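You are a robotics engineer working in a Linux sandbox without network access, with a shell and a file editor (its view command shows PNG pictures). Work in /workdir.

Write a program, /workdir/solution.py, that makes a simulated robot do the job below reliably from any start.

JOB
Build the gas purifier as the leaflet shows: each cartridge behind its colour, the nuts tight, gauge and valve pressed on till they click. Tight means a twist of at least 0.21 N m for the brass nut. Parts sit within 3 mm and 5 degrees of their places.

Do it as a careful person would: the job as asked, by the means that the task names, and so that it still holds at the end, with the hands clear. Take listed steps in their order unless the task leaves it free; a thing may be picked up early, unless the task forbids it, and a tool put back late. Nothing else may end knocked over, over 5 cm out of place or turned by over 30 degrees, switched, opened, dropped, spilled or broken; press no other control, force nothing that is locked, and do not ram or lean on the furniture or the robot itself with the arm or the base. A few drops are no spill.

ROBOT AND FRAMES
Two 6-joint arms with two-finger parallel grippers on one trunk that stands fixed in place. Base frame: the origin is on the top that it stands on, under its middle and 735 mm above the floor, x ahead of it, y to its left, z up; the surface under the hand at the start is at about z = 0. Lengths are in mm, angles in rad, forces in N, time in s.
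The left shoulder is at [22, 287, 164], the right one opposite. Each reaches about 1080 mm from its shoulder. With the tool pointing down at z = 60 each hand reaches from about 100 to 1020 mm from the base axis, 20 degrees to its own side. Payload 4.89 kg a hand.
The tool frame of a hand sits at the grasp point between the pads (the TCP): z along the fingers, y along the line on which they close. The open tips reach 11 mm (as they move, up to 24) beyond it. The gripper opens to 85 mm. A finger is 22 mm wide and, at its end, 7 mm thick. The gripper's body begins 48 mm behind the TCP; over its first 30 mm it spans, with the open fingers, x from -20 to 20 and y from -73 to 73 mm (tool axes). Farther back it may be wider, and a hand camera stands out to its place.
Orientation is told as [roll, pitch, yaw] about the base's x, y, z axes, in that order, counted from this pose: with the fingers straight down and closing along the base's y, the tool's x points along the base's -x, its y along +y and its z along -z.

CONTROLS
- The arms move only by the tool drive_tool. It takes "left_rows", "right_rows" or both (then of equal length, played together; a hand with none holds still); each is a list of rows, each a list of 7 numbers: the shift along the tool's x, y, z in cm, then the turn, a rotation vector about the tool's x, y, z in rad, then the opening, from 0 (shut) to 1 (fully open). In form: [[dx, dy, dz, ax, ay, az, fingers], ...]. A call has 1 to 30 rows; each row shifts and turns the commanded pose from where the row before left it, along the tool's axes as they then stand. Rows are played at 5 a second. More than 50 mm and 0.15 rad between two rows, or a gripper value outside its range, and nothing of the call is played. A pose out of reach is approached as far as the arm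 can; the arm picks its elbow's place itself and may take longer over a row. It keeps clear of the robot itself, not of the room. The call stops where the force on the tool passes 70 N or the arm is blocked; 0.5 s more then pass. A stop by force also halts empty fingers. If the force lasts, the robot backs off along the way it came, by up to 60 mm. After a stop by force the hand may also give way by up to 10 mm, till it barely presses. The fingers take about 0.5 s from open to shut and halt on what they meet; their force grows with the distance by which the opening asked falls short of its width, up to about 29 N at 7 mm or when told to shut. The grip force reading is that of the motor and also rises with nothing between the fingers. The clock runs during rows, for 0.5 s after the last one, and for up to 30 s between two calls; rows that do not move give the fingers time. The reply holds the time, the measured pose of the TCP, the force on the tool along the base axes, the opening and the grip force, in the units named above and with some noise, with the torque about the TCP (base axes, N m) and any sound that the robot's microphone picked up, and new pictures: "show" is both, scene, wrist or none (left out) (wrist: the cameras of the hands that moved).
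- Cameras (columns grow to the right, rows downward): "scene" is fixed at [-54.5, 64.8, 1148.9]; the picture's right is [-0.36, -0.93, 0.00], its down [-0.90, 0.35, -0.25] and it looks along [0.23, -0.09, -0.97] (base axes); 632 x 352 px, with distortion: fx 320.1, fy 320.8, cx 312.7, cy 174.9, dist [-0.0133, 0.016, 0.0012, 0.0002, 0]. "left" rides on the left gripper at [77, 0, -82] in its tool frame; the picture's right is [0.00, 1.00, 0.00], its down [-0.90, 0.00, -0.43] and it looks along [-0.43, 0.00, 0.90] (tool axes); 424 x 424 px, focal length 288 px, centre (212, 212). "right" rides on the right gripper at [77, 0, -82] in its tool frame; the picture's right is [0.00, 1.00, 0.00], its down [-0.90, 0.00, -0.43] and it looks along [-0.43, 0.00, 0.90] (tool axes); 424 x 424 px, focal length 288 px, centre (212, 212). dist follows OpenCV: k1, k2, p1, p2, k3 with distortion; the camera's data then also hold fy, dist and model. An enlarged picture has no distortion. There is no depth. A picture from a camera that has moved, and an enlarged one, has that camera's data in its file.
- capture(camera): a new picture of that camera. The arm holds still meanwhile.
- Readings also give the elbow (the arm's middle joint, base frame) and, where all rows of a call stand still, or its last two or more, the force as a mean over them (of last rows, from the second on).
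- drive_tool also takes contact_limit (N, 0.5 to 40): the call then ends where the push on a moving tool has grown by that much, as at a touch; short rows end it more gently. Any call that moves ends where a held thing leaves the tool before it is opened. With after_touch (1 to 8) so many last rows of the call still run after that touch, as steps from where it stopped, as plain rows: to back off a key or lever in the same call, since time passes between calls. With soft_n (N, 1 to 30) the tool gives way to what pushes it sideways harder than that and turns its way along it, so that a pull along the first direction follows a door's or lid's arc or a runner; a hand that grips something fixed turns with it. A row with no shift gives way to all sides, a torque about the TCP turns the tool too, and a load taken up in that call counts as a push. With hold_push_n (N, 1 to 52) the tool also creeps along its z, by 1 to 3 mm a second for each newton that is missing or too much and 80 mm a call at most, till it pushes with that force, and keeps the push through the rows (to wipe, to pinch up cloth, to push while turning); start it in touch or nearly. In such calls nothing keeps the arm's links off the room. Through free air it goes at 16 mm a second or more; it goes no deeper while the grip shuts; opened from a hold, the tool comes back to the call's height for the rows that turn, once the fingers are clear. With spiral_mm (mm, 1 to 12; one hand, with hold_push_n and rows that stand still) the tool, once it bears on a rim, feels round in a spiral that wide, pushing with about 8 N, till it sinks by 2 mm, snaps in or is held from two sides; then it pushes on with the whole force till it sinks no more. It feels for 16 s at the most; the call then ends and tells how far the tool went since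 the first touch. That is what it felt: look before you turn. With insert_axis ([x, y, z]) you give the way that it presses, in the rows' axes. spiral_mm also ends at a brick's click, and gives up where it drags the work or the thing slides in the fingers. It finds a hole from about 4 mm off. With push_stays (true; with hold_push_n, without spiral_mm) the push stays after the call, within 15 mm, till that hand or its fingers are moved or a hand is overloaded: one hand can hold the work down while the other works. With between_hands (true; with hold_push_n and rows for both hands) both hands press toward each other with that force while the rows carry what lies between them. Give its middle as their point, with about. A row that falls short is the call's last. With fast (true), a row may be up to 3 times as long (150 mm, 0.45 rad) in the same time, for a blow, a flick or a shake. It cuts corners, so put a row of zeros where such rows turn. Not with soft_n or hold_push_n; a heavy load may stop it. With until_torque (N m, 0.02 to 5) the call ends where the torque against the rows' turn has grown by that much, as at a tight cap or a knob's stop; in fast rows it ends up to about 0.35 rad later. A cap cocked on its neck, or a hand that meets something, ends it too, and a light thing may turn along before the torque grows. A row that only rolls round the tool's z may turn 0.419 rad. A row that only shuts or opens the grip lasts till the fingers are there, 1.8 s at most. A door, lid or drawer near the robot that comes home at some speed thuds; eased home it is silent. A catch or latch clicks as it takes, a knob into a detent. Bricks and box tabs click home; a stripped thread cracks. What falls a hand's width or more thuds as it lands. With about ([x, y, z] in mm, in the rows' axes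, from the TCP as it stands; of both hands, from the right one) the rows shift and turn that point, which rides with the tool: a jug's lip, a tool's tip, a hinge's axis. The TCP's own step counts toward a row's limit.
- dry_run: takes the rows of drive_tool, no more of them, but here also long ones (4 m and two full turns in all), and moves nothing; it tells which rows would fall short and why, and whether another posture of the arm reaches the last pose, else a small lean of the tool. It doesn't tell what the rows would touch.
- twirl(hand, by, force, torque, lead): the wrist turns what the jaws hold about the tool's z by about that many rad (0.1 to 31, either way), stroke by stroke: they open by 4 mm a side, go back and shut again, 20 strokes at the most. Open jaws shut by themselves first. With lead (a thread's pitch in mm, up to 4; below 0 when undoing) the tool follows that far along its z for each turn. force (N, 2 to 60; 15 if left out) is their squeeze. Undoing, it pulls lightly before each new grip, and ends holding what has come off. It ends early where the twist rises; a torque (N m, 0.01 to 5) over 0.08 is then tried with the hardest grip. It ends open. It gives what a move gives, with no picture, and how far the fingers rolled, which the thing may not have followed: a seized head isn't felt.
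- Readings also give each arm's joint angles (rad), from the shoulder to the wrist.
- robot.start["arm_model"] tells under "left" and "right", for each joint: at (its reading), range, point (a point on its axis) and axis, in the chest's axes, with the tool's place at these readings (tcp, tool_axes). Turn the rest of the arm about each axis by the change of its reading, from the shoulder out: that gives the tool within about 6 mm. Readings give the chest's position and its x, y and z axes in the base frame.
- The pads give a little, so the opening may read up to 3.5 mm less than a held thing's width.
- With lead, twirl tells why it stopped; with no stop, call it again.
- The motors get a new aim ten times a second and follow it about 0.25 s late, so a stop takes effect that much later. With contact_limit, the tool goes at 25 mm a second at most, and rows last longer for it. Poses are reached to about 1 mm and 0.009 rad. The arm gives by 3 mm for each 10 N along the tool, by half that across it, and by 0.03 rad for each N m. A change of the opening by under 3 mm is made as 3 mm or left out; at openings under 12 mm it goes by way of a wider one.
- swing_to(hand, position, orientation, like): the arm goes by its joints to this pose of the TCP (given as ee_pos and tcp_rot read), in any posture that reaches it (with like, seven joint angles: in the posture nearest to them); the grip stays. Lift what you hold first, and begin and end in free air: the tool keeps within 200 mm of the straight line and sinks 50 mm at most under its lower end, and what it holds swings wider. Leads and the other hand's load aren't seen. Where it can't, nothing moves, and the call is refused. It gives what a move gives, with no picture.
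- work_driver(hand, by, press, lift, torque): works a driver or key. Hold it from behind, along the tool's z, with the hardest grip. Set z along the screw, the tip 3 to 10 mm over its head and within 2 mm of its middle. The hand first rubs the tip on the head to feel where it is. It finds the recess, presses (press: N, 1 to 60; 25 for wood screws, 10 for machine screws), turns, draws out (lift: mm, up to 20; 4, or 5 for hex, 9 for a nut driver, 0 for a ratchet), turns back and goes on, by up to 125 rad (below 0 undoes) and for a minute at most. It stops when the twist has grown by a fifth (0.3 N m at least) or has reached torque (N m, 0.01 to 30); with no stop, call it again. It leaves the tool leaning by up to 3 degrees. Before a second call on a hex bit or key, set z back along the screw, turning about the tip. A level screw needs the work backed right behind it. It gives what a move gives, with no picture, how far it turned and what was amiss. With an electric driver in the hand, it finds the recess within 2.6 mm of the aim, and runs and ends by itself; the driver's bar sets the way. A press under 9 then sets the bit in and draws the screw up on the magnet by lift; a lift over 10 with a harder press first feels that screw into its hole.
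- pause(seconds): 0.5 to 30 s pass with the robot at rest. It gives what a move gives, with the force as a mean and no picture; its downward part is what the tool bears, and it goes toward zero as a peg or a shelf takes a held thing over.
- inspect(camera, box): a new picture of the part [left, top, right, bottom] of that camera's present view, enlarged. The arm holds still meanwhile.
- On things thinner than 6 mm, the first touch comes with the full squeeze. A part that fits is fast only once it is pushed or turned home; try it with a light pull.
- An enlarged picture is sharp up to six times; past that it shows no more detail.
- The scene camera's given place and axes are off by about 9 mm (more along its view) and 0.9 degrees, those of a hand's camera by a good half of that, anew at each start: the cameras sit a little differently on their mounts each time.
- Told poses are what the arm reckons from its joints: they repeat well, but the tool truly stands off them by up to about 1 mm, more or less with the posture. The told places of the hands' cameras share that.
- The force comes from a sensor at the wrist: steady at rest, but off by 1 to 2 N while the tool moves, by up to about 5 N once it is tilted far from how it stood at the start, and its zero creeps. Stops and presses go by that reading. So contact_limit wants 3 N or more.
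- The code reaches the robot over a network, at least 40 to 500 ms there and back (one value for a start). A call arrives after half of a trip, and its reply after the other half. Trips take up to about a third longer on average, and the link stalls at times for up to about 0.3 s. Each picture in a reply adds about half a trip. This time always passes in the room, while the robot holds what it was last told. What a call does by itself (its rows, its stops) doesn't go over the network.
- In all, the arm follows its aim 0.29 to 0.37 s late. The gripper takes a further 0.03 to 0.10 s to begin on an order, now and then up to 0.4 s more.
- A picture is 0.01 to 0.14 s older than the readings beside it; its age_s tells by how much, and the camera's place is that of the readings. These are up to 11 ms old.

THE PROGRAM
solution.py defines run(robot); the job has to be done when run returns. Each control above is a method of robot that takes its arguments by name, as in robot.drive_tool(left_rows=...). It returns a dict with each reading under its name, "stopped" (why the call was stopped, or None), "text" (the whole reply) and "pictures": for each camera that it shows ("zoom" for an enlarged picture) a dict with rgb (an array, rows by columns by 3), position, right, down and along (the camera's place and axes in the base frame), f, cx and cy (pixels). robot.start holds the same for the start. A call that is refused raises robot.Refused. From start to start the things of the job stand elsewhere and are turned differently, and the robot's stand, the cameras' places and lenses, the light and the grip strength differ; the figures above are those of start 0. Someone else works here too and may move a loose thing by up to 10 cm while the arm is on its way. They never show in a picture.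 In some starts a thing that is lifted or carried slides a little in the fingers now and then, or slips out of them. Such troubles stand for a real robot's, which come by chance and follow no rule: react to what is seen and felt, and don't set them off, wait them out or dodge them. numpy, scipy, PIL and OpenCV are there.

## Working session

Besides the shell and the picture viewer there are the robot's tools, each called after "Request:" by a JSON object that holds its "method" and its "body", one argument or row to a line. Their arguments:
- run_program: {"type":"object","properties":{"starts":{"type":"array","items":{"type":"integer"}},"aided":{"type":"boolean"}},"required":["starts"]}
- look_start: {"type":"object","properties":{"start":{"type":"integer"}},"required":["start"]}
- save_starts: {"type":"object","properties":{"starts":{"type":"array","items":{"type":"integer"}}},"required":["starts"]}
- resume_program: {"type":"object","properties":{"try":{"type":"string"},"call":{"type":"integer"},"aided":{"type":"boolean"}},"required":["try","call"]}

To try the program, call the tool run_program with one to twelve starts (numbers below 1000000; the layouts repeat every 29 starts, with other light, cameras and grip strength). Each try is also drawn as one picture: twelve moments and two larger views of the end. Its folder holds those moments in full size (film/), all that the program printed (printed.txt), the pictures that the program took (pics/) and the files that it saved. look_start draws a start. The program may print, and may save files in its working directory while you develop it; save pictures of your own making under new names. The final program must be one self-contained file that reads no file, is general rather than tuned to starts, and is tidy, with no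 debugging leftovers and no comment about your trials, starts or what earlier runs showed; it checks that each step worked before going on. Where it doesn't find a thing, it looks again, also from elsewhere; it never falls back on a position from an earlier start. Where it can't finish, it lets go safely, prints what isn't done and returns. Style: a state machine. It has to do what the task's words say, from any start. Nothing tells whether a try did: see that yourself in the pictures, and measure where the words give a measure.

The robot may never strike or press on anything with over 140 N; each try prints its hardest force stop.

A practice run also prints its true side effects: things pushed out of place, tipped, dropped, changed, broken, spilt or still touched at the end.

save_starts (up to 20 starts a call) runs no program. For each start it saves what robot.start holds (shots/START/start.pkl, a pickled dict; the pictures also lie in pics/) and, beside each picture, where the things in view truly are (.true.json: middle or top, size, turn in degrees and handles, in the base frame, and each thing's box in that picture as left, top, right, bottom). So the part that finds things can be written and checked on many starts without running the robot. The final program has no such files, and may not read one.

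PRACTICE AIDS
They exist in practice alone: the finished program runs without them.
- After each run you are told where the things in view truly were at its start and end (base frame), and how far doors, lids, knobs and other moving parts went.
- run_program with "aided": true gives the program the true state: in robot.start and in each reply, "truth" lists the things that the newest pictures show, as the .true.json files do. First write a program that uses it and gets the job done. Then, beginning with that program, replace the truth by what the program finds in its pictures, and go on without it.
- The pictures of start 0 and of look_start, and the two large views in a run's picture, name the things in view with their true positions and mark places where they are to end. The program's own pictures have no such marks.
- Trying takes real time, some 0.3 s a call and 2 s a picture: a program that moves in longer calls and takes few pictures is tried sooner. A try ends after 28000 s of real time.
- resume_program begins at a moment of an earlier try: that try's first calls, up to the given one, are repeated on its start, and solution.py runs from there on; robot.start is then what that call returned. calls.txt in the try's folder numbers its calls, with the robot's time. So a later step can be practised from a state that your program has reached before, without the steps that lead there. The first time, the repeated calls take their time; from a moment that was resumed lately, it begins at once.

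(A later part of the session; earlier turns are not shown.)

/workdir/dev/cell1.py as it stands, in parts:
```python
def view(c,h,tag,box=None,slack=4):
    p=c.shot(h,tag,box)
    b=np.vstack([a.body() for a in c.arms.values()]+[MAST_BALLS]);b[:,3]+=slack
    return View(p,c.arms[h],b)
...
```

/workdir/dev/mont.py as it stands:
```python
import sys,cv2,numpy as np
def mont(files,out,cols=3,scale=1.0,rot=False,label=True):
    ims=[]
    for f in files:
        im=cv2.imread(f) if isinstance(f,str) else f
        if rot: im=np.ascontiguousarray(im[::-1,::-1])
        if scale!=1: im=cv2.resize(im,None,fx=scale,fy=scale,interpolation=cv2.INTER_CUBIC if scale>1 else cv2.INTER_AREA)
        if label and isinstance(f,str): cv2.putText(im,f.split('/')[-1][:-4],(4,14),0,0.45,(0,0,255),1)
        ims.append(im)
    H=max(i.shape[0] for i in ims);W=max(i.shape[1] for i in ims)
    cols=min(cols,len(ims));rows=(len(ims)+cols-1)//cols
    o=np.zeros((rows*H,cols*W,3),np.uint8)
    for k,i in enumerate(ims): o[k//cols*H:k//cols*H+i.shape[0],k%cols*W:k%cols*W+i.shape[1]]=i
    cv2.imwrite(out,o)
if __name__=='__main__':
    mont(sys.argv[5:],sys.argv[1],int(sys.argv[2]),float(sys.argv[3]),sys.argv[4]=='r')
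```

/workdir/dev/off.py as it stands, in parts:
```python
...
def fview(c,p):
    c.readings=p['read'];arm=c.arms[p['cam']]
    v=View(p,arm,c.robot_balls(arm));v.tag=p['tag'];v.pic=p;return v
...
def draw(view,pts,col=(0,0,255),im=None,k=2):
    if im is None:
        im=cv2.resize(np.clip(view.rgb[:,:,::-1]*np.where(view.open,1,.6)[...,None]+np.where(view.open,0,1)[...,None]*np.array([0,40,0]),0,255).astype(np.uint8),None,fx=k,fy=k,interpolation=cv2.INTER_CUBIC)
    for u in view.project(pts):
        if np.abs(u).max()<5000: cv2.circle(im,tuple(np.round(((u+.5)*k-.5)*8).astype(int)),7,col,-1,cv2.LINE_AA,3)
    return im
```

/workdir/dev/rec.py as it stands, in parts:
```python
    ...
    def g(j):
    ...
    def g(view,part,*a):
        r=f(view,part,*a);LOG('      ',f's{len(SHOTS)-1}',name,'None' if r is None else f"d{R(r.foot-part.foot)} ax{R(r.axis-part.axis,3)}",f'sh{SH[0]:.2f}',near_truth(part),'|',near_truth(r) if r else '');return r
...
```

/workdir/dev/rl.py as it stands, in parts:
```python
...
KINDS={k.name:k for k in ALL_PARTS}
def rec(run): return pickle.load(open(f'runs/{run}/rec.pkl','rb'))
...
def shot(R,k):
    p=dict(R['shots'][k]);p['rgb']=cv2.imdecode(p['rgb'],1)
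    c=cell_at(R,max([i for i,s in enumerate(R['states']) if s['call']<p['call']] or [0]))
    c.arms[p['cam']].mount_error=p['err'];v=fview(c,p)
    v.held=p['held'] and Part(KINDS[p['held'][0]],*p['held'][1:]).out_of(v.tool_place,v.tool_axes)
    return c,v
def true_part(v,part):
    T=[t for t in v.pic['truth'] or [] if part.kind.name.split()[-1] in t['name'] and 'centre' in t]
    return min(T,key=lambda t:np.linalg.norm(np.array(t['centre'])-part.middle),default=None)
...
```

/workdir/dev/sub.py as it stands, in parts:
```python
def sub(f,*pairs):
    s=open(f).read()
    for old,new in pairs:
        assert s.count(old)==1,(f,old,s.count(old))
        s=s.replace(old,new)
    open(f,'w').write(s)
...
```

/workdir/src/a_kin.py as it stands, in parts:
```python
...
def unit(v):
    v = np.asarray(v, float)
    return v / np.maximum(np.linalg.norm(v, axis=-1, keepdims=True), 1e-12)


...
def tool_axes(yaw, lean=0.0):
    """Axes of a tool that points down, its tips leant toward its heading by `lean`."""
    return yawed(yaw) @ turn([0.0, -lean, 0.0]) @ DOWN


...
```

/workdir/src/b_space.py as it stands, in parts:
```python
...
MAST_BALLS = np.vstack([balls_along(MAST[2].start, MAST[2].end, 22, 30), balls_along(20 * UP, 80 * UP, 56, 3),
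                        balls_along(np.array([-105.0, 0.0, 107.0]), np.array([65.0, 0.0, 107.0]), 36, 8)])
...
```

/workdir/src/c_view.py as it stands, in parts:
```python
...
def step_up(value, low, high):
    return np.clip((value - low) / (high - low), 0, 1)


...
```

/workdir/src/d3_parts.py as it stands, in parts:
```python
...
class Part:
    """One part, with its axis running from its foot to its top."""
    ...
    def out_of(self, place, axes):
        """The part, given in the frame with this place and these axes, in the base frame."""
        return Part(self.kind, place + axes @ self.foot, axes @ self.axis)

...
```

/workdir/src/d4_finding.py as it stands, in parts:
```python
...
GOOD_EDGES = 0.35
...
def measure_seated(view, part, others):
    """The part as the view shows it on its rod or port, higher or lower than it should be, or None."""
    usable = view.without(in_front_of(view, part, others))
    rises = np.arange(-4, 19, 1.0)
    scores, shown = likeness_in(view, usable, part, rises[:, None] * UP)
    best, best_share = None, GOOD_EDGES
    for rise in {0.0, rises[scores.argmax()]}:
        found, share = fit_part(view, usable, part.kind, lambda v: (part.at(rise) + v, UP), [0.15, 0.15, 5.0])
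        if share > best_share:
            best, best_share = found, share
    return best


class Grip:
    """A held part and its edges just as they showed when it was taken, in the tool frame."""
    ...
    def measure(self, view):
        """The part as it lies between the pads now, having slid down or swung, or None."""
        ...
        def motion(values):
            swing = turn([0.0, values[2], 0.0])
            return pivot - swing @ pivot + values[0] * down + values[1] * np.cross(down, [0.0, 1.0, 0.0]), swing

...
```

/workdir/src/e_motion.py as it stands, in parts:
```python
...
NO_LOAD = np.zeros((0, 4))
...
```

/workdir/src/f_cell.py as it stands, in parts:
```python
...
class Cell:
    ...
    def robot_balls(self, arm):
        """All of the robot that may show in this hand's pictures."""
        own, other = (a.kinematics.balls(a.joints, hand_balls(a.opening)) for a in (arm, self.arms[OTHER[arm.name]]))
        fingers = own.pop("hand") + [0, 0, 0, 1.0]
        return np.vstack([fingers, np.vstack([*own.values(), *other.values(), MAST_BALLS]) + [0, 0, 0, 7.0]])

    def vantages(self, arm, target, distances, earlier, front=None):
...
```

```bash
cd /workdir && cat src/c_view.py
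```

```text
# ---------------------------------------------------------------- pictures

LIGHTER = np.array([1.0, 1.0, 1.0]) / 3
YELLOWER = np.array([0.5, 0.5, -1.0])
ANY_STEP = np.zeros(3)


def step_up(value, low, high):
    return np.clip((value - low) / (high - low), 0, 1)


class View:
    """One picture of a hand's camera, with the robot's own parts masked out."""

    def __init__(self, picture, arm, robot_balls):
        self.arm = arm
        self.rgb = np.asarray(picture["rgb"], np.uint8)
        self.size = np.array(self.rgb.shape[1::-1])
        self.focal = float(picture["f"])
        self.centre = np.array([picture["cx"], picture["cy"]]) - 0.5
        told_axes = np.array([picture["right"], picture["down"], picture["along"]], float).T
        self.told_axes = Rotation.from_matrix(told_axes).as_matrix()
        self.tool_place, self.tool_axes = arm.position, self.told_axes @ CAMERA_AXES.T
        self.told_place = self.tool_place + self.tool_axes @ CAMERA_PLACE
        self.robot_balls = robot_balls
        self.refresh()

    def refresh(self):
        """Takes up the arm's latest estimate of how the camera sits on its mount."""
        self.place, self.axes = self.camera(self.arm.mount_error)
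        self.open = ~self.cover(self.robot_balls)
        self.cache = {}

    def camera(self, error):
        return self.told_place + self.told_axes @ error[:3], self.told_axes @ turn(error[3:])

    def project(self, points, error=None):
        place, axes = (self.place, self.axes) if error is None else self.camera(error)
        local = (points - place) @ axes
        return self.centre + self.focal * local[..., :2] / np.maximum(local[..., 2:], 1e-3)

    def rays(self, pixels):
        flat = (np.asarray(pixels, float) - self.centre) / self.focal
        return np.concatenate([flat, np.ones(flat.shape[:-1] + (1,))], -1) @ self.axes.T

    def on_level(self, pixels, z):
        rays = self.rays(pixels)
        return self.place + rays * (z - self.place[2]) / np.minimum(rays[..., 2:], -1e-3)

    def pixel_size(self, point):
        return float((point - self.place) @ self.axes[:, 2]) / self.focal

    def cover(self, balls):
        """The pixels that these balls hide."""
        small = 4
        columns, rows = np.meshgrid(*[(np.arange(n // small) + 0.5) * small - 0.5 for n in self.size])
        rays = unit(self.rays(np.stack([columns, rows], -1))).astype(np.float32)
        offsets = balls[:, :3] - self.place
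        squares = dot(offsets, offsets) - balls[:, 3] ** 2
        ahead = squares > 25
        hit = (rays @ offsets[ahead].T.astype(np.float32) > np.sqrt(squares[ahead])).any(-1)
        return cv2.resize(hit.astype(np.float32), tuple(self.size)) > 0.2

    def outline(self, points, grow=0):
        """The pixels inside the convex outline of these points."""
        mask = np.zeros(self.rgb.shape[:2], np.uint8)
        pixels = np.clip(self.project(points), -3e4, 3e4)[(points - self.place) @ self.axes[:, 2] > 5]
        if len(pixels) > 2:
            hull = np.round(cv2.convexHull(pixels.astype(np.float32)) * 16).astype(np.int32)
            cv2.fillConvexPoly(mask, hull, 1, cv2.LINE_8, 4)
            if grow:
                cv2.polylines(mask, [hull], True, 1, int(2 * grow + 1), cv2.LINE_8, 4)
        return mask > 0

    def without(self, things):
        """The pixels that show neither the robot nor these things."""
        usable = self.open.copy()
        for thing in things:
            usable &= ~self.outline(thing.corners(), 1)
        return usable * np.uint8(255)

    def sample(self, image, pixels):
        """The image's values at these pixels, with masks and bytes as shares of one; zero outside it."""
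        flat = np.clip(pixels, -1e4, 1e4).reshape(-1, pixels.shape[-2], 2).astype(np.float32)
        image = image * np.uint8(255) if image.dtype == bool else image
        values = cv2.remap(image, flat, None, cv2.INTER_LINEAR).reshape(pixels.shape[:-1] + image.shape[2:])
        return values / np.float32(255) if image.dtype == np.uint8 else values

    def tones(self):
        """The picture with the table's own colour, light and vignetting divided out."""
        if "tones" not in self.cache:
            rgb = self.rgb.astype(np.float32) + 2
            small = cv2.resize(rgb, None, fx=0.25, fy=0.25, interpolation=cv2.INTER_AREA)
            usable = cv2.resize(self.open.astype(np.float32), small.shape[1::-1]) > 0.99
            light = small.mean(2)
            bright = usable & (light >= np.percentile(light[usable], 65)) if usable.sum() > 50 else light > 0
            white = np.median(small[bright], 0)
            tint = small / white / (small / white).mean(2, keepdims=True)
            plain = usable & (np.abs(tint - 1).max(2) < 0.035)
            table = np.broadcast_to(white, small.shape)
            for share in (0.62, 0.85, 0.9):
                weight = (plain & (light > share * table.mean(2))).astype(np.float32)[..., None]
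                total = cv2.GaussianBlur(small * weight, (0, 0), 9) + 0.01 * white
                table = total / (cv2.GaussianBlur(weight, (0, 0), 9)[..., None] + 0.01)
            self.cache["tones"] = cv2.GaussianBlur(rgb, (0, 0), 0.8) / cv2.resize(table.astype(np.float32), tuple(self.size))
        return self.cache["tones"]

    def colour(self, name):
        """How much each pixel looks like this colour, from 0 to 255."""
        if name not in self.cache:
            self.cache[name] = np.uint8(255 * COLOURS[name](*np.moveaxis(self.tones(), -1, 0)))
        return self.cache[name]


def redness(r, g, b):
    """0 for yellow, 1 for pure red."""
    return (r - g) / np.maximum(r - b, 0.03)


def warmth(r, g, b):
    return (r - b) / (r + 0.1)


def greyness(r, g, b):
    return step_up((np.maximum(np.maximum(r, g), b) - np.minimum(np.minimum(r, g), b)) / (g + 0.1), 0.16, 0.08)


def cyan(r, g, b):
    return step_up(((g + b) / 2 - r) / (g + 0.1), 0.012, 0.05)


COLOURS = {
    "brass": lambda r, g, b: step_up(warmth(r, g, b), 0.15, 0.35) * step_up(redness(r, g, b), 0.58, 0.45),
    "orange": lambda r, g, b: (step_up(warmth(r, g, b), 0.25, 0.45) * step_up(redness(r, g, b), 0.45, 0.56)
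                               * step_up(redness(r, g, b), 0.88, 0.76)),
    "red": lambda r, g, b: step_up(warmth(r, g, b), 0.22, 0.4) * step_up(redness(r, g, b), 0.8, 0.92),
    "blue": lambda r, g, b: step_up((b - (r + g) / 2) / (b + 0.1), 0.2, 0.36),
    "black": lambda r, g, b: step_up(np.maximum(np.maximum(r, g), b), 0.68, 0.5) * step_up(abs(r - b), 0.18, 0.1),
    "clear": lambda r, g, b: cyan(r, g, b) * step_up(g, 0.3, 0.45) * step_up(abs(b - g) / (g + 0.1), 0.2, 0.12),
    "dial": lambda r, g, b: step_up(g, 1.03, 1.09) * greyness(r, g, b),
    "steel": lambda r, g, b: step_up(g, 0.88, 0.78) * step_up(g, 0.3, 0.5) * greyness(r, g, b),
    "table": lambda r, g, b: (step_up(g, 0.45, 0.65) * step_up(g, 1.1, 1.04) * greyness(r, g, b)
                              * (1 - cyan(r, g, b))),
}


# ---------------------------------------------------------------- fitting edges

@dataclass
class Edges:
    """Points on a thing's visible edges, each with its tangent, outward way and colour step."""
    points: np.ndarray
    tangents: np.ndarray
    outward: np.ndarray
    inside: np.ndarray

    @staticmethod
    def of(points, tangents, outward, inside):
        return Edges(*(np.broadcast_to(np.asarray(a, float), points.shape)
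                       for a in (points, tangents, outward, inside)))

    @staticmethod
    def join(pieces):
        return Edges(*(np.vstack(arrays) for arrays in zip(*(vars(p).values() for p in pieces))))

    def where(self, keep):
        return Edges(*(a[keep] for a in vars(self).values()))


def line_edges(start, end, outward, inside, spacing=4.0):
    count = max(int(np.linalg.norm(end - start) / spacing), 2)
    return Edges.of(start + (np.arange(count)[:, None] + 0.5) / count * (end - start), unit(end - start),
                    outward, inside)


def ring_edges(centre, axis, radius, inside, count=48):
    first, second = across(axis)
    angle = np.arange(count)[:, None] * 2 * np.pi / count
    outward = np.cos(angle) * first + np.sin(angle) * second
    return Edges.of(centre + radius * outward, np.cross(axis, outward), outward, inside)


def facing(edges, eye):
    """How squarely the wall at each edge point faces the eye; below zero it is turned away."""
    return dot(edges.outward, unit(eye - edges.points))


def flank_edges(foot, axis, length, radius, eye, inside, spacing=3.0):
    """The two lines along which a cylinder's wall turns away from the eye."""
    toward = eye - foot - ((eye - foot) @ axis) * axis
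    share = radius / max(np.linalg.norm(toward), radius)
    toward, lines = unit(toward), []
    for side in (-1, 1):
        outward = share * toward + side * np.sqrt(1 - share ** 2) * np.cross(axis, toward)
        start = foot + radius * outward
        lines.append(line_edges(start, start + length * axis, outward, inside, spacing))
    return Edges.join(lines).where(np.full(2 * len(lines[0].points), share < 0.7))


def hidden_by(edges, eye, foot, axis, length, radius):
    """Which edge points a cylinder hides from the eye."""
    sight = eye - edges.points
    start, speed = (edges.points - foot) @ axis, sight @ axis
    speed = np.where(np.abs(speed) < 1e-6, 1e-6, speed)
    first, last = np.clip(np.sort([-start / speed, (length - start) / speed], 0), 0, 1)
    offset, drift = edges.points - foot - start[:, None] * axis, sight - speed[:, None] * axis
    nearest = np.clip(-dot(offset, drift) / np.maximum(dot(drift, drift), 1e-9), first, last)
    return (last > first) & (np.linalg.norm(offset + nearest[:, None] * drift, axis=1) < radius)


@dataclass
class Sighting:
    """Where the edge points of a thing (in its own frame) were found in a view."""
    view: View
    edges: Edges
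    pixels: np.ndarray
    normals: np.ndarray
    weights: np.ndarray
    looked_for: int

    def misfit(self, place, axes, error=None):
        return dot(self.view.project(place + self.edges.points @ axes.T, error) - self.pixels, self.normals)


def sight_edges(view, edges, place, axes, reach, usable=None):
    """Looks `reach` pixels to both sides of each edge point for the step in colour."""
    points = place + edges.points @ axes.T
    pixels = view.project(points)
    along = unit(view.project(points + 0.2 * edges.tangents @ axes.T) - pixels)
    normals = along[:, ::-1] * [1, -1]
    normals *= np.sign(dot(normals, view.project(points + 0.2 * edges.outward @ axes.T) - pixels) + 1e-12)[:, None]
    offsets = np.arange(-reach - 1, reach + 1.01, 0.5)
    lines = pixels[:, None] + offsets[:, None] * normals[:, None]
    seen = np.zeros(len(points), bool)
    if len(points):
        seen = (view.sample(view.open if usable is None else usable, lines) > 0.99).all(1)
    if not seen.any():
        return Sighting(view, edges.where(seen), np.zeros((0, 2)), np.zeros((0, 2)), np.zeros(0), 0)
    lines, along, inside = lines[seen], along[seen], edges.inside[seen]
    profile = np.mean([view.sample(view.tones(), lines + k * along[:, None]) for k in (-1.0, 0.0, 1.0)], 0)
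    fall = profile[:, :-2] - profile[:, 2:]
    strength = np.where(inside.any(1)[:, None], dot(fall, inside[:, None]), np.linalg.norm(fall, axis=2) / 1.7)
    offsets = offsets[1:-1]
    peaks = (strength[:, 1:-1] >= strength[:, :-2]) & (strength[:, 1:-1] > strength[:, 2:])
    rating = np.where(peaks, strength[:, 1:-1], -1) * np.exp(-0.5 * (offsets[1:-1] / reach) ** 2)
    best, rows = rating.argmax(1) + 1, np.arange(len(rating))
    before, peak, after = (strength[rows, best + k] for k in (-1, 0, 1))
    found = offsets[best] + 0.25 * (before - after) / np.minimum(before - 2 * peak + after, -1e-9)
    good = (rating.max(1) > 0) & (peak > 0.008)
    return Sighting(view, edges.where(seen).where(good), (pixels[seen] + found[:, None] * normals[seen])[good],
                    normals[seen][good], np.sqrt(step_up(peak[good], 0.0, 0.06)), int(seen.sum()))


def robust_fit(misfit, start, prior, tolerance):
    """Minimises pixel misfits, with outliers played down, and the `prior` terms in full."""
    values = np.array(start, float)
    for _ in range(6):
        base = misfit(values)
        slopes = np.stack([(misfit(values + 1e-4 * e) - base) / 1e-4 for e in np.eye(len(values))], 1)
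        weight = 1 / (1 + (base / tolerance) ** 2)
        pull = prior(values)
        pull_slopes = np.stack([(prior(values + 1e-4 * e) - pull) / 1e-4 for e in np.eye(len(values))], 1)
        values -= np.linalg.lstsq(np.vstack([slopes * weight[:, None], pull_slopes]),
                                  np.concatenate([base * weight, pull]), rcond=None)[0]
    return values


def fit_pose(views, edges_for, pose_of, start, spread, reaches, usable=None):
    """Fits a thing's pose to its edges; gives the parameters and the share of edges that agree."""
    values, agreeing, looked_for = np.array(start, float), 0.0, 0
    for reach in reaches:
        place, axes = pose_of(values)
        sightings = [sight_edges(view, edges_for((view.place - place) @ axes), place, axes, reach, usable)
                     for view in views]
        looked_for = sum(s.looked_for for s in sightings)
        if sum(len(s.pixels) for s in sightings) < 8:
            return values, 0.0

        def misfit(v):
            pose = pose_of(v)
            return np.concatenate([s.misfit(*pose) * s.weights for s in sightings])

        values = robust_fit(misfit, values, lambda v: (v - start) / spread, max(0.6, reach / 3))
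        agreeing = sum((s.weights * (np.abs(s.misfit(*pose_of(values))) < 0.45 * reach)).sum() for s in sightings)
    return values, agreeing / max(looked_for, 1)
```

```bash
cd /workdir && cat dev/rec.py dev/an.py dev/rl.py dev/t_held.py dev/whyplan.py dev/t_plan.py dev/full.py dev/sub.py; ls runs | tail -30
```

```text
import pickle,time,traceback,resource
SHOTS=[];TAG=[''];NC=[0];TRUTH={};STATES=[]
_log=open('log.txt','w')
def LOG(*a): print(*a,file=_log,flush=True)
def R(x,n=1): return np.round(np.array(x,float),n).tolist()
_call=Cell.call
def _rec(s,name,**kw):
    r=_call(s,name,**kw);NC[0]+=1
    ex=[l for l in r['text'].split('\n') if not l.startswith(('t:','left_','right_','chest','truth','taken','head pan','hardest','stops so','stopped')) and 'joints allow' not in l]
    if name in('capture','inspect'):
        p=dict(list(r['pictures'].values())[0]);arm=s.arms[kw['camera']]
        p.update(tag=TAG[0],call=NC[0],cam=kw['camera'],read={k:v for k,v in s.readings.items() if k.startswith(('left','right'))},truth=r.get('truth'),t=s.readings['t'],err=arm.mount_error.copy(),held=arm.held and (arm.held.kind.name,arm.held.foot.copy(),arm.held.axis.copy()))
        p['rgb']=cv2.imencode('.png',np.asarray(p['rgb'],np.uint8))[1]
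        SHOTS.append(p);TRUTH['last']=r.get('truth')
    elif ex or (r['stopped'] and 'as much as was asked' not in r['stopped']): LOG('    ',NC[0],name,r.get('t'),(r['stopped'] or '')[:160],ex)
    return r
Cell.call=_rec
def P(p): return None if p is None else f"{p.kind.name.split()[0] if p.kind.name.split()[0] not in('brass','relief') else p.kind.name.split()[1]}{R(p.foot)}{'' if p.axis[2]>.9999 else R(p.axis,3)}"
def snapshot(j):
    c=j.cell;m=c.manifold;pp=lambda L:[(p.kind.name,p.foot.copy(),p.axis.copy()) for p in L]
    return dict(call=NC[0],read={k:v for k,v in c.readings.items() if k.startswith(('left','right','t')) and k not in('text','truth')},loose=pp(c.loose),fitted=pp(c.fitted),lost=pp(c.lost),boards=[dict(vars(b)) for b in c.boards],man=m and (m.values.copy(),{h:v.copy() for h,v in m.by_hand.items()}),
      err={h:a.mount_error.copy() for h,a in c.arms.items()},work=list(c.work_places),bare=None if c.bare_table is None else c.bare_table.astype(np.float16),steps=j.steps and [[(s.kind.name,s.spot,s.done) for s in st] for st in j.steps],shunned=list(j.shunned),floor=c.floor)
def _wrap(name):
    f=getattr(Job,name)
    def g(j):
        TAG[0]=name;t=time.process_time();n=NC[0];t0=j.cell.readings['t'];ns=len(SHOTS)
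        if name=='choose': STATES.append(snapshot(j))
        try: r=f(j)
        except Trouble as e:
            LOG(f'{n} t{t0:.0f} {name} TROUBLE {e}');raise
        c=j.cell;pl=j.plan;x=''
        if name=='survey': x=f"views {len(j.views)} man {R(c.manifold.values,2)} boards {[(R(b.place[:2],0),R(b.yaw,2)) for b in c.boards]} "+' '.join(P(p) for p in c.loose)+f' missing {[k.name for k in c.missing()]}'
        if name=='calibrate': x=f"{[R(v,3) for v in c.manifold.by_hand.values()]} {[s.kind.name for s in j.steps[0]]}"
        if name=='search': x=f"target {R(j.searched[-1],0)} last {P(c.loose[-1])} missing {[k.name for k in c.missing()]}"
        if name=='choose' and pl: x=f"#{len(STATES)-1} {P(pl.part)} {pl.arm.name} park {pl.parking[0]:.2f} pick z{R(pl.pick.axes[:,2],2)} r{pl.pick.room:.0f}/{pl.place.room:.0f} -> {pl.seat.spot if pl.seat else P(pl.hold.out_of(pl.place.position,pl.place.axes))}"
        if name=='approach': x=P(pl.part)+(f' lost {[P(p) for p in c.lost]} last {P(c.loose[-1])}' if r is State.CHOOSE else '')
        if name in('grasp','carry'): x=f"{P(pl.arm.held)} open {pl.arm.opening:.1f}"
        if name in('lower','press'): x=f"{P(pl.arm.carried())} F{R(pl.arm.reading('force'))}"
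        LOG(f'{n} t{t0:.0f} s{ns} {name}>{r.name} cpu{time.process_time()-t:.0f} {x}');return r
    setattr(Job,name,g)
for _s in State:
    if _s is not State.DONE: _wrap(_s.name.lower())
def near_truth(p):
    T=[t for t in TRUTH.get('last') or [] if p.kind.name.split()[-1] in t['name'] and 'centre' in t]
    t=min(T,key=lambda t:np.linalg.norm(np.array(t['centre'])-p.middle),default=None)
    return '' if t is None else f"err {R(p.middle-t['centre'])} tilt {t.get('tilt')}"
_fp=fit_part;SH=[0]
def fit_part(*a):
    r=_fp(*a);SH[0]=r[1];return r
def _logged(name):
    f=globals()[name]
    def g(view,part,*a):
        r=f(view,part,*a);LOG('      ',f's{len(SHOTS)-1}',name,'None' if r is None else f"d{R(r.foot-part.foot)} ax{R(r.axis-part.axis,3)}",f'sh{SH[0]:.2f}',near_truth(part),'|',near_truth(r) if r else '');return r
    globals()[name]=g
for _n in('measure_resting','measure_seated'): _logged(_n)
_gm=Grip.measure
def _m(g,v):
    r=_gm(g,v);a,b=g.held.out_of(v.tool_place,v.tool_axes),r and r.out_of(v.tool_place,v.tool_axes)
    LOG('      ',f's{len(SHOTS)-1}','measure_held','None' if r is None else f"d{R(b.middle-a.middle)} ax{R(b.axis-a.axis,3)}",'sh1.0',near_truth(a),'|',near_truth(b) if r else '');return r
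Grip.measure=_m
_feel=Arm.feel
def _f(a,*k):
    r=_feel(a,*k)
    if a.held: LOG('       feel',r,P(a.carried()),R(a.reading('force')))
    return r
Arm.feel=_f
_run=run
def run(robot):
    try: _run(robot)
    except Exception: print(traceback.format_exc()[-1500:]);LOG(traceback.format_exc())
    finally: LOG('rss',resource.getrusage(0).ru_maxrss//1024,'cpu',int(time.process_time()));pickle.dump(dict(shots=SHOTS,states=STATES,start={k:v for k,v in robot.start.items() if k not in('pictures',)}),open('rec.pkl','wb'))
"""anomalies of runs: python dev/an.py 023"""
import os,sys,re,glob,ast
for d in sorted(glob.glob(f'runs/{sys.argv[1]}*'),key=lambda s:int(s.split('start')[-1])):
    try: L=open(d+'/log.txt').read().split('\n')
    except OSError: continue
    print('==',d,L[-3].split()[1] if len(L)>2 else '',L[-2] if len(L)>2 else '');L=L[:-2]
    out=[]
    for l in L:
        s=l.strip()
        m=re.match(r's\d+ measure_(\w+) (None|d(\[.*?\]) ax(\[.*?\])) sh([\d.]+)(.*)',s)
        if m:
            errs=[ast.literal_eval(e) for e in re.findall(r'err (\[.*?\])',m[6])];tl=re.findall(r'tilt (\d+)',m[6])
            bad=m[2]=='None' or float(m[5])<0.42
            if m[2]!='None':
                dd=max(map(abs,ast.literal_eval(m[3])))
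                bad|=dd>(6 if m[1]=='resting' else 2.0)
                if errs: bad|=max(map(abs,errs[-1]))>1.7 or (m[1]!='resting' and (max(map(abs,errs[0]))>1.7 or int(tl[0])in range(3,80)))
            if bad: out.append('   '+s.replace('measure_','').replace(' ax[0.0, 0.0, 0.0]','').replace(', ',','))
            continue
        if s.startswith('feel True') or 'twirl' in s and ('torque asked' in s or "['fingers rolled" in s or '[]' in s) or 'heard: snap' in s: continue
        if re.match(r'\d+ t\d+ s\d+ ',s):
            st=s.split()[3];cpu=int(s.split()[4][3:])
            if st in('search>CHOOSE','approach>CHOOSE','verify>LOWER') or st.startswith('recover') or cpu>45 or (st=='choose>APPROACH' and (' left ' in s or not s.endswith(')') or min(map(int,re.search(r' r(\d+)/(\d+)',s).groups()))<8) and len(sys.argv)>2) or st=='choose>WITHDRAW': out.append(s.replace(', ',',')[:170])
            continue
        if s: out.append(s.replace('; the commanded pose is now the measured one','').replace(', ',',')[:200])
    seen={};out=[o for o in out if seen.setdefault(k:=re.sub(r"[-\d.]+","",o),[]).append(1) or len(seen[k])<=int(os.environ.get("N",3))]
    print("\n".join(out))
exec(open('dev/off.py').read())
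KINDS={k.name:k for k in ALL_PARTS}
def rec(run): return pickle.load(open(f'runs/{run}/rec.pkl','rb'))
def restore(c,s,read=True):
    pp=lambda L:[Part(KINDS[n],f.copy(),a.copy()) for n,f,a in L]
    c.loose,c.fitted,c.lost=pp(s['loose']),pp(s['fitted']),pp(s['lost']);c.boards=[Board(**b) for b in s['boards']]
    c.manifold=Manifold(s['man'][0]);c.manifold.by_hand=s['man'][1]
    for h in HANDS: c.arms[h].mount_error=s['err'][h]
    c.work_places=[];c.widen_work_area(s['work']);c.bare_table=s['bare'].astype(float);c.floor=s['floor']
    if read: c.readings=s['read']
    return s['steps'] and [[Seat(KINDS[n],sp,d) for n,sp,d in st] for st in s['steps']]
def cell_at(R,k):
    r=FakeRobot.__new__(FakeRobot);r.start=R['start'];c=Cell(r);c.steps=restore(c,R['states'][k]);return c
def shot(R,k):
    p=dict(R['shots'][k]);p['rgb']=cv2.imdecode(p['rgb'],1)
    c=cell_at(R,max([i for i,s in enumerate(R['states']) if s['call']<p['call']] or [0]))
    c.arms[p['cam']].mount_error=p['err'];v=fview(c,p)
    v.held=p['held'] and Part(KINDS[p['held'][0]],*p['held'][1:]).out_of(v.tool_place,v.tool_axes)
    return c,v
def true_part(v,part):
    T=[t for t in v.pic['truth'] or [] if part.kind.name.split()[-1] in t['name'] and 'centre' in t]
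    return min(T,key=lambda t:np.linalg.norm(np.array(t['centre'])-part.middle),default=None)
def show(v,part=None,k=1.4):
    if part is None: return draw(v,np.zeros((0,3)),k=k)
    F=frame_of(part.axis);e=part_edges(part.kind,(v.place-part.foot)@F)
    return draw(v,part.foot+e.points@F.T,k=k)
exec(open('dev/rl.py').read())
for run in sys.argv[1:]:
    R=rec(run)
    for k,p in enumerate(R['shots']):
        if p['held'] is None: continue
        c,v=shot(R,k);held=Part(KINDS[p['held'][0]],*p['held'][1:])
        if p['tag']=='grasp': g=Grip(v,held);t0=true_part(v,v.held);e0=t0 and np.array(t0['centre'])-v.held.middle;continue
        t=time.time();m=g.measure(v);h0=g.held.out_of(v.tool_place,v.tool_axes);tr=true_part(v,h0)
        if m: m=m.out_of(v.tool_place,v.tool_axes)
        print(k,held.kind.name[:7],'true',tr and ((np.array(tr['centre'])-h0.middle).round(1),tr['tilt']),'seen',m and ((m.middle-h0.middle).round(1),round(np.degrees(np.linalg.norm(m.axis-h0.axis)),1)),round(g.share/1.15,2),f'{time.time()-t:.1f}s')
exec(open('dev/why.py').read())
def why_pick(c,part,hands=('right','left'),leans=(0,-.25,.25,-.5,.5),park=None,n=1):
    for h in hands:
        arm=c.arms[h];pk=parked(0.3) if park is None else parked(park)
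        for lean in leans:
            hold=hold_for(part,tool_axes(0.,lean),[lean])
            if not hold: print(h,lean,'no hold');continue
            res=[]
            for yaw in ALL_YAWS:
                ax=tool_axes(yaw,lean);p=part.foot-ax@hold.foot;q=arm.kinematics.inverse(p,ax)
                if np.isnan(q).any(): continue
                rid=riding_balls(part.kind.opening,hold)
                res.append((round(arm.clearance(q,rid,[part],pk,None)[0]),round(yaw,2),why(arm,q,rid,[part],pk)[:2]))
            print(h,lean,sorted(res)[::-1][:n])
exec(open('dev/data.py').read())
from lay import truth
EXTRA={8:[(LID,169,-552),(NUT,122,-290)],1:[(CARTRIDGES['blue'],198,338)]}
MY={}
def world(n):
    c=fcell(n);T=truth(n);c.loose=true_parts(T)
    for k,p in enumerate(c.loose):
        if p.t.get('tilt'): c.loose[k]=Part.resting(p.kind,p.middle,lying_axis(p.kind,np.radians(p.t['yaw']+YO)))
    for k,x,y in EXTRA.get(n,[]): c.loose.append(Part.resting(k,np.array([x,y,0.]),UP))
    L=[t for t in T if t['name']=='purifier leaflet'][0];yaw=np.radians(L['yaw']+90)
    c.boards=[Board(at_height(L['centre'],0)-96*heading(yaw),yaw,214)]
    c.manifold=Manifold({23:[477,197,2.356],24:[235,-190,0]}.get(n) or [304,MAN[n],0])
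    c.widen_work_area([p.middle for p in c.loose]+list(c.manifold.envelope().corners()))
    c.bare_table=np.where(TABLE_GRID[...,0]>-20,200.,0)
    for h in HANDS:
        a=c.arms[h];setq(c,h,parked(min(a.joints[0],.55) if h=='left' else 0.))
    return c
YO=float(os.environ.get('YO',180))
MAN=pickle.load(open('dev/man.pkl','rb')) if os.path.exists('dev/man.pkl') else {}
def steps():
    return [[Seat(CARTRIDGES[k],s) for k,s in zip(LABEL_COLOURS,RODS)]]+[[Seat(k,s) for s in RODS] for k in(SLEEVE,LID,NUT)]+[[Seat(GAUGE,GAUGE_PORT),Seat(VALVE,RELIEF_PORT)]]
def lean_of(ax): 
    y=ax[:,1];return np.arcsin(np.clip(ax[:,2]@np.array([y[1],-y[0],0]),-1,1))
if __name__=='__main__':
  for n in [int(a) for a in sys.argv[1:]] or range(29):
    c=world(n);out=[];t0=time.time()
    for st in steps():
        for it in range(12):
            todo=[s for s in st if not s.done and any(p.kind is s.kind for p in c.loose)]
            if not todo: break
            t=time.time();pl=Planner(c,[]).next_plan(todo)
            if pl is None:
                out.append('NONE'+str([(p.kind.name[:4],p.middle.round().tolist()[:2]) for p in c.loose if p.kind in [s.kind for s in todo]]))
                c.loose=[p for p in c.loose if p.kind not in [s.kind for s in todo]];break
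            c.loose.remove(pl.part);new=pl.hold.out_of(pl.place.position,pl.place.axes)
            (c.fitted if pl.seat else c.loose).append(new)
            if pl.seat: pl.seat.done=True
            setq(c,OTHER[pl.arm.name],pl.parking);setq(c,pl.arm.name,pl.arm.kinematics.inverse(pl.place.backed(pl.place.far),pl.place.axes))
            l1,l2=lean_of(pl.pick.axes),lean_of(pl.place.axes)
            if not pl.seat or abs(l1)>.01 or pl.room<10 or pl.arm.name=='left' or time.time()-t>6:
                out.append(f"{pl.part.kind.name[:4]}({pl.part.middle[0]:.0f},{pl.part.middle[1]:.0f}){pl.arm.name[0].upper()} {l1:.2f}"+('' if pl.seat else f">{l2:.2f}({new.middle[0]:.0f},{new.middle[1]:.0f})")+f" r{pl.pick.room:.0f}/{pl.place.room:.0f}"+(f" {time.time()-t:.0f}s" if time.time()-t>6 else ''))
        else: out.append('LOOP')
    print(n,f'{time.time()-t0:.0f}s','; '.join(out),flush=True)

def sub(f,*pairs):
    s=open(f).read()
    for old,new in pairs:
        assert s.count(old)==1,(f,old,s.count(old))
        s=s.replace(old,new)
    open(f,'w').write(s)
def between(f,a,b,new):
    s=open(f).read();assert s.count(a)==1,(f,a,s.count(a));i=s.index(a);j=s.index(b,i+1) if b else len(s)
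    open(f,'w').write(s[:i]+new+s[j:])
019_start8
020_start8
021_start8
022_start8
023_start27
023_start8
024_start15
024_start19
024_start2
024_start20
024_start21
024_start22
024_start23
024_start24
024_start7
024_start9
025_start0
026_start0
026_start1
026_start15
026_start19
026_start20
026_start22
026_start24
026_start3
026_start4
026_start7
027_start22
027_start24
027_start7
```

```bash
cd /workdir && cat dev/off.py dev/why.py && cat > dev/t_held2.py <<'EOF'
exec(open('dev/rl.py').read())
_fp=fit_pose;ALL=[]
def fit_pose(*a):
    r=_fp(*a);ALL.append((np.round(a[3][[0,2]],2).tolist(),np.round(r[0],2).tolist(),round(r[1],2)));return r
run,ks=sys.argv[1],[int(a) for a in sys.argv[2:]]
R=rec(run)
for k in ks:
    k0=max(i for i in range(k) if R['shots'][i]['tag'] in('grasp','verify') and R['shots'][i]['held'])
    c,v0=shot(R,k0);p=R['shots'][k0];held=Part(KINDS[p['held'][0]],*p['held'][1:]);g=Grip(v0,held)
    c,v=shot(R,k);ALL.clear();m=g.measure(v)
    print(k0,k,held.kind.name,len(g.edges.points));[print('  ',a) for a in ALL]
    a=draw(v0,v0.tool_place+g.edges.points@v0.tool_axes.T,k=1.4);b=draw(v,v.tool_place+g.edges.points@v.tool_axes.T,k=1.4)
    h=max(a.shape[0],b.shape[0]);im=np.hstack([cv2.copyMakeBorder(x,0,h-x.shape[0],0,0,0) for x in(a,b)])
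    cv2.imwrite(f'v/h{run[-2:]}_{k}.png',im[...,::-1])
EOF
python3 dev/t_held2.py 026_start15 61; python3 dev/t_held2.py 026_start19 95
```

```text
import pickle,json,sys,glob,time,os
sys.path.insert(0,'dev')
from mont import mont
for f in sorted(glob.glob('src/*.py')): exec(compile(open(f).read(),f,'exec'))
class FakeRobot:
    Refused=KeyError
    def __init__(s,n=0): s.start=pickle.load(open(f'shots/{n}/start.pkl','rb'))
def fcell(n=0):
    c=Cell(FakeRobot(n));c.floor=0;return c
def fview(c,p):
    c.readings=p['read'];arm=c.arms[p['cam']]
    v=View(p,arm,c.robot_balls(arm));v.tag=p['tag'];v.pic=p;return v
def setq(c,h,q,opening=85):
    a=c.arms[h];p,ax=a.kinematics.forward(np.array(q,float));r=dict(c.readings)
    r[h+'_joint angles']=[q[0],q[1],0,*q[2:]];r[h+'_ee_pos']=p;r[h+'_tcp_rot']=Rotation.from_matrix(ax@DOWN).as_euler('xyz');r[h+'_opening']=opening;c.readings=r
def draw(view,pts,col=(0,0,255),im=None,k=2):
    if im is None:
        im=cv2.resize(np.clip(view.rgb[:,:,::-1]*np.where(view.open,1,.6)[...,None]+np.where(view.open,0,1)[...,None]*np.array([0,40,0]),0,255).astype(np.uint8),None,fx=k,fy=k,interpolation=cv2.INTER_CUBIC)
    for u in view.project(pts):
        if np.abs(u).max()<5000: cv2.circle(im,tuple(np.round(((u+.5)*k-.5)*8).astype(int)),7,col,-1,cv2.LINE_AA,3)
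    return im
def why(arm,q,riding,ignore=(),other_joints=None):
    c=arm.cell;g=arm.hull(q,riding);o=c.arms[OTHER[arm.name]];pa=o.hull(o.joints if other_joints is None else other_joints,o.riding_balls())
    out=[]
    for t in MAST+[BENCH,Balls(np.vstack(list(pa.values())))]+c.obstacles(ignore):
        for n,b in g.items():
            if n!='post': d=t.distance(b[:,:3])-b[:,3];out.append((round(float(d.min())),n,int(d.argmin()),t.kind.name if isinstance(t,Part) else type(t).__name__))
    for a in('wrist','hand','fore'):
        for b in('post','shoulder','upper'):
            if a=='fore' and b!='post': continue
            d=np.linalg.norm(g[a][:,None,:3]-g[b][None,:10,:3],axis=-1)-g[a][:,None,3]-g[b][None,:10,3];out.append((round(float(d.min())),a,int(d.min(1).argmin()),'own '+b))
    return sorted(out)[:3]
60 61 sleeve 96
   ([0.0, 0.0], [0.62, 0.04, -0.01], np.float64(0.39))
   ([0.0, -0.12], [2.38, -0.01, -0.1], np.float64(0.09))
   ([0.0, 0.12], [0.33, -0.01, 0.12], np.float64(0.04))
   ([3.0, 0.0], [3.54, 0.03, -0.02], np.float64(0.43))
   ([3.0, -0.12], [2.48, -0.0, -0.1], np.float64(0.08))
   ([3.0, 0.12], [5.71, -0.03, 0.13], np.float64(0.07))
   ([6.0, 0.0], [5.16, 0.01, -0.02], np.float64(0.46))
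   ([6.0, -0.12], [4.2, 0.01, -0.11], np.float64(0.09))
   ([6.0, 0.12], [5.66, -0.01, 0.13], np.float64(0.07))
   ([10.0, 0.0], [6.1, 0.01, -0.03], np.float64(0.46))
   ([10.0, -0.12], [10.0, -0.0, -0.13], np.float64(0.08))
   ([10.0, 0.12], [11.31, -0.01, 0.13], np.float64(0.04))
   ([-3.0, 0.0], [0.59, 0.03, -0.01], np.float64(0.39))
   ([-3.0, -0.12], [-3.39, -0.01, -0.11], np.float64(0.1))
   ([-3.0, 0.12], [-0.0, -0.03, 0.12], np.float64(0.04))
94 95 brass nut 48
   ([0.0, 0.0], [4.43, 0.03, -0.0], np.float64(0.44))
   ([0.0, -0.12], [6.67, -0.18, -0.13], np.float64(0.56))
   ([0.0, 0.12], [4.5, -0.26, 0.11], np.float64(0.41))
   ([3.0, 0.0], [4.51, 0.03, -0.0], np.float64(0.45))
   ([3.0, -0.12], [6.76, -0.19, -0.13], np.float64(0.56))
   ([3.0, 0.12], [4.55, -0.26, 0.11], np.float64(0.41))
   ([6.0, 0.0], [4.6, 0.02, -0.0], np.float64(0.45))
   ([6.0, -0.12], [6.88, -0.2, -0.13], np.float64(0.56))
   ([6.0, 0.12], [4.63, -0.25, 0.11], np.float64(0.41))
   ([10.0, 0.0], [4.72, 0.02, -0.0], np.float64(0.45))
   ([10.0, -0.12], [7.02, -0.21, -0.13], np.float64(0.6))
   ([10.0, 0.12], [4.71, -0.26, 0.11], np.float64(0.41))
   ([-3.0, 0.0], [4.31, 0.03, -0.01], np.float64(0.43))
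   ([-3.0, -0.12], [6.57, -0.17, -0.14], np.float64(0.54))
   ([-3.0, 0.12], [1.04, -0.37, 0.09], np.float64(0.49))
```

```bash
cd /workdir && python3 -c "
import cv2,numpy as np
a=cv2.imread('v/h15_61.png')[...,::-1];b=cv2.imread('v/h19_95.png')[...,::-1]
w=max(a.shape[1],b.shape[1]);cv2.imwrite('v/a.png',np.vstack([cv2.copyMakeBorder(x,0,0,0,w-x.shape[1],0) for x in(a,b)]))" && grep -n -B6 -A8 "s95 " runs/026_start19/log.txt | cut -c1-220 | head -40
```

```text
134-296 t531 s90 search>CHOOSE cpu1 target [78.0, -299.0, 25.0] last nut[77.9, -299.3, 0.0] missing []
135-300 t539 s92 choose>APPROACH cpu4 #12 nut[77.9, -299.3, 0.0] right park 0.29 pick z[-0.0, -0.68, -0.73] r15/23 -> nut[100.0, -120.0, 0.0]
136-       s92 measure_resting d[0.6, 0.7, 0.0] ax[0.0, 0.0, 0.0] sh0.59 err [-1.1, -0.3, -0.5] tilt 0 | err [-0.5, 0.4, -0.5] tilt 0
137-       s93 measure_resting d[-0.1, -1.0, 0.0] ax[0.0, 0.0, 0.0] sh0.63 err [-0.5, 0.4, -0.5] tilt 0 | err [-0.6, -0.5, -0.5] tilt 0
138-300 t539 s92 approach>GRASP cpu1 nut[78.4, -299.5, 0.0]
139-305 t548 s94 grasp>CARRY cpu0 nut[-12.6, 0.0, 26.7][0.677, 0.0, -0.736] open 27.6
140:       s95 measure_held d[0.1, -0.1, -6.6] ax[-0.117, 0.067, -0.008] sh1.0 err [-0.0, 0.3, -0.7] tilt 0 | err [0.1, 0.2, -7.4] tilt 0
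141:315 t562 s95 carry>SET_DOWN cpu0 nut[-18.1, 0.0, 30.6][0.769, 0.0, -0.639] open 27.6
142-       feel False nut[100.2, -120.1, -4.9] [2.0, 1.5, -1.3]
143-317 t567 set_down TROUBLE the brass nut did not come to rest on the table
144-319 t573 s96 recover>CARRY cpu0 
145-       s96 measure_held d[0.0, -0.1, -1.1] ax[-0.0, 0.0, -0.0] sh1.0 err [-0.9, 0.0, -0.6] tilt 0 | err [-0.9, -0.1, -1.7] tilt 0
146-320 t574 s96 carry>SET_DOWN cpu1 nut[-13.4, 0.0, 27.5][0.676, 0.0, -0.736] open 27.6
147-       feel True nut[77.7, -297.6, -1.7] [0.6, -0.3, 3.4]
148-322 t580 s97 set_down>CHOOSE cpu0 
149-326 t589 s97 choose>APPROACH cpu4 #13 nut[77.8, -297.5, -0.0] right park 0.29 pick z[-0.0, -0.68, -0.73] r16/17 -> nut[100.0, -120.0, 0.0]
```

View /workdir/v/a.png

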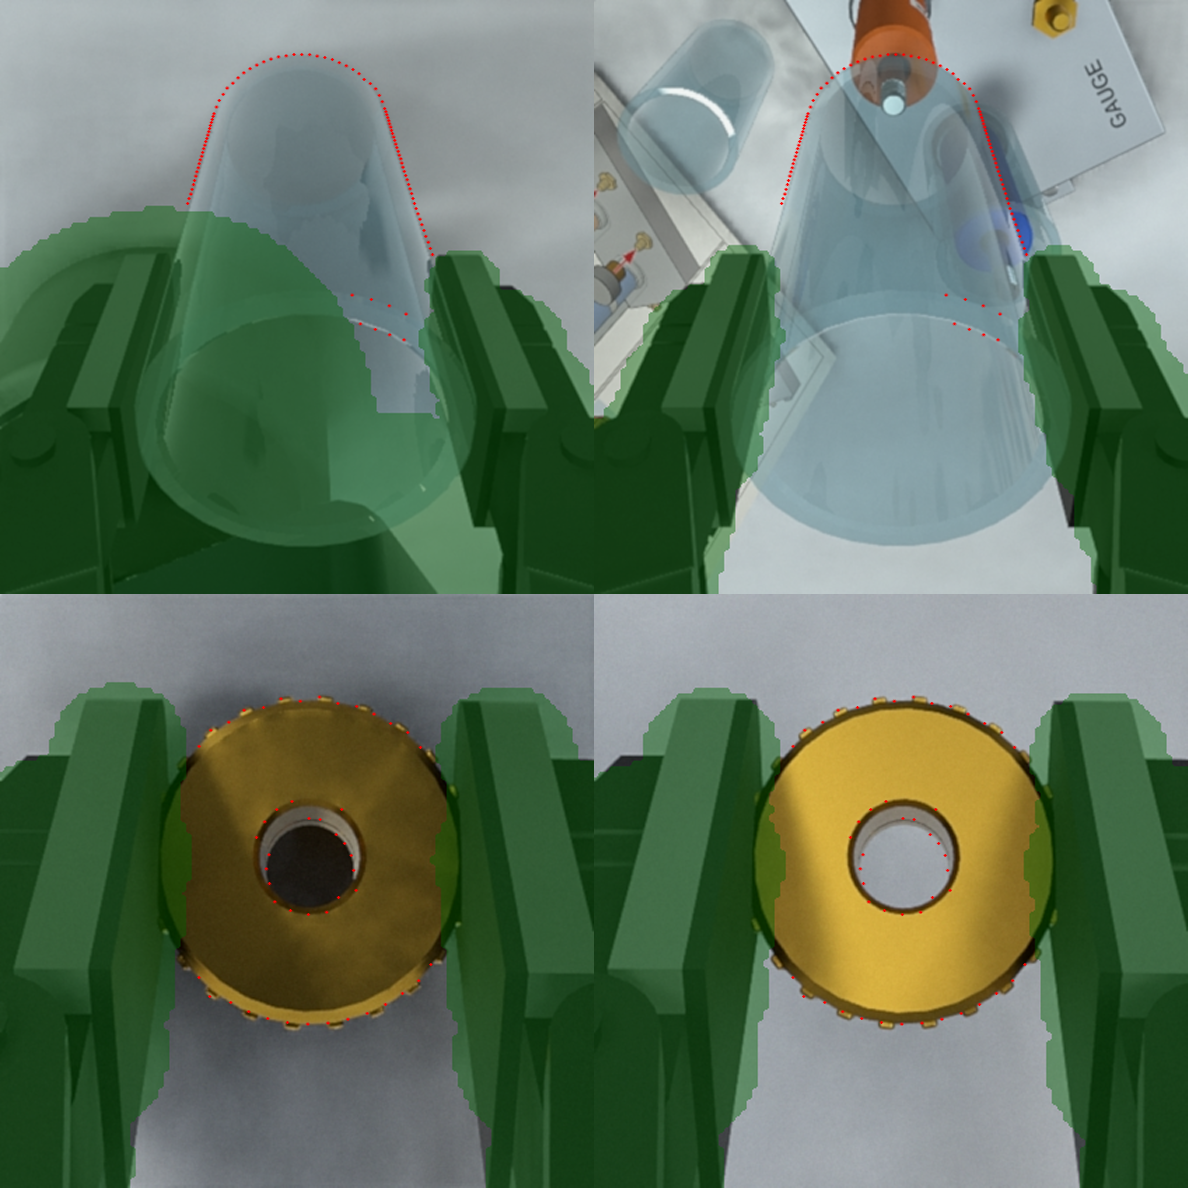

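```bash
cd /workdir && cat > /tmp/p.py <<'EOF'
import sys;sys.path.insert(0,'dev')
from sub import *
sub('src/f_cell.py',('''        """All of the robot that may show in this hand's pictures."""
''','''        """All of the robot that may show in this hand's pictures; only fingers can hide a held part."""
'''),('''        return np.vstack([fingers, np.vstack([*own.values(), *other.values(), MAST_BALLS]) + [0, 0, 0, 7.0]])
''','''        rest = NO_LOAD if arm.held else np.vstack([*own.values(), *other.values(), MAST_BALLS])
        return np.vstack([fingers, rest + [0, 0, 0, 7.0]])
'''))
sub('src/d4_finding.py',('''        best, best_share = None, GOOD_EDGES
        for slid, swung in product((0.0, 3.0, 6.0, 10.0, -3.0), (0.0, -0.12, 0.12)):
            values, share = fit_pose([view], lambda eye: self.edges, pose_of, np.array([slid, 0.0, swung]),
                                     np.array([3.0, 0.15, 0.02]), reaches)
            if share > best_share:
                best, best_share = self.held.out_of(*motion(values)), 1.15 * share
        return best
''','''        sight = unit(view.tool_place + view.tool_axes @ pivot - view.place)
        plainness = min(2.5 * (1 - sight[2] ** 2), 1.0) + 0.02
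        best, best_merit = None, 0.0
        for slid, swung in product((0.0, 3.0, 6.0, 10.0, -3.0), (0.0, -0.12, 0.12)):
            values, share = fit_pose([view], lambda eye: self.edges, pose_of, np.array([slid, 0.0, swung]),
                                     np.array([3.0 * plainness, 0.15, 0.02]), reaches)
            merit = share / (1 + 0.3 * step_up(abs(values[0]), 1, 3) + 0.4 * step_up(abs(values[2]), 0.03, 0.08))
            if share > GOOD_EDGES and merit > best_merit:
                best, best_merit = self.held.out_of(*motion(values)), merit
        return best
'''))
sub('dev/rl.py',("c.arms[p['cam']].mount_error=p['err'];v=fview(c,p)","c.arms[p['cam']].mount_error=p['err'];c.arms[p['cam']].held=p['held'] and Part(KINDS[p['held'][0]],*p['held'][1:]);v=fview(c,p)"))
EOF
python3 /tmp/p.py; cat > dev/t_held.py <<'EOF'
exec(open('dev/rl.py').read())
n=0
for run in sys.argv[1:]:
    try: R=rec(run)
    except Exception: continue
    g=None
    for k,p in enumerate(R['shots']):
        if p['held'] is None: continue
        c,v=shot(R,k);held=Part(KINDS[p['held'][0]],*p['held'][1:])
        if p['tag'] in('grasp','verify'): g=Grip(v,held);t0=true_part(v,v.held);e0=t0 and np.array(t0['centre'])-v.held.middle;continue
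        if g is None: continue
        m=g.measure(v);h0=g.held.out_of(v.tool_place,v.tool_axes);tr=true_part(v,h0);n+=1
        if m: m=m.out_of(v.tool_place,v.tool_axes)
        d=tr and np.array(tr['centre'])-h0.middle
        if m is None or np.abs(m.middle-h0.middle).max()>1.6 or np.linalg.norm(m.axis-h0.axis)>.035 or (tr and np.abs(d).max()>1.6):
            print(run,k,p['tag'],held.kind.name[:7],'lean',round(v.tool_axes[2,0],2),'true',tr and (d.round(1).tolist(),tr['tilt']),'seen',m and ((m.middle-h0.middle).round(1).tolist(),round(float(np.degrees(np.linalg.norm(m.axis-h0.axis))),1)),flush=True)
print(n)
EOF
(python3 dev/t_held.py 026_start{0,1,3,4,15} 024_start{2,9} > /tmp/o1.txt 2>&1 & python3 dev/t_held.py 026_start{7,19,20,22} 024_start21 023_start{8,27} > /tmp/o2.txt 2>&1; wait); cat /tmp/o1.txt /tmp/o2.txt
```

```text
026_start0 48 carry drying  lean -0.0 true ([-2.0, -0.7, 0.1], 0) seen ([0.0, 0.0, -0.0], 0.0)
026_start0 49 lower drying  lean -0.0 true ([-2.3, -0.5, -0.1], 0) seen ([-0.0, -0.0, 0.0], 0.1)
196
026_start22 109 carry brass n lean -0.0 true ([0.3, 0.5, -3.6], 0) seen ([0.0, 0.0, -4.3], 0.7)
026_start22 110 lower brass n lean -0.01 true ([0.0, 0.4, -3.6], 0) seen ([-0.1, -0.0, -4.4], 0.4)
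024_start21 100 carry brass n lean 0.0 true ([0.1, 1.6, -0.1], 0) seen ([0.1, 0.2, -0.2], 0.7)
023_start8 51 carry drying  lean 0.0 true ([-0.4, -0.7, -2.6], 1) seen ([-0.2, -0.4, -2.4], 0.8)
023_start8 104 carry brass n lean 0.48 true ([0.1, 0.7, -2.5], 1) seen ([-0.0, -0.0, -0.0], 1.5)
023_start27 117 carry relief  lean -0.0 true ([0.5, -0.8, -2.3], 0) seen ([0.1, 0.0, -2.3], 0.6)
185
```

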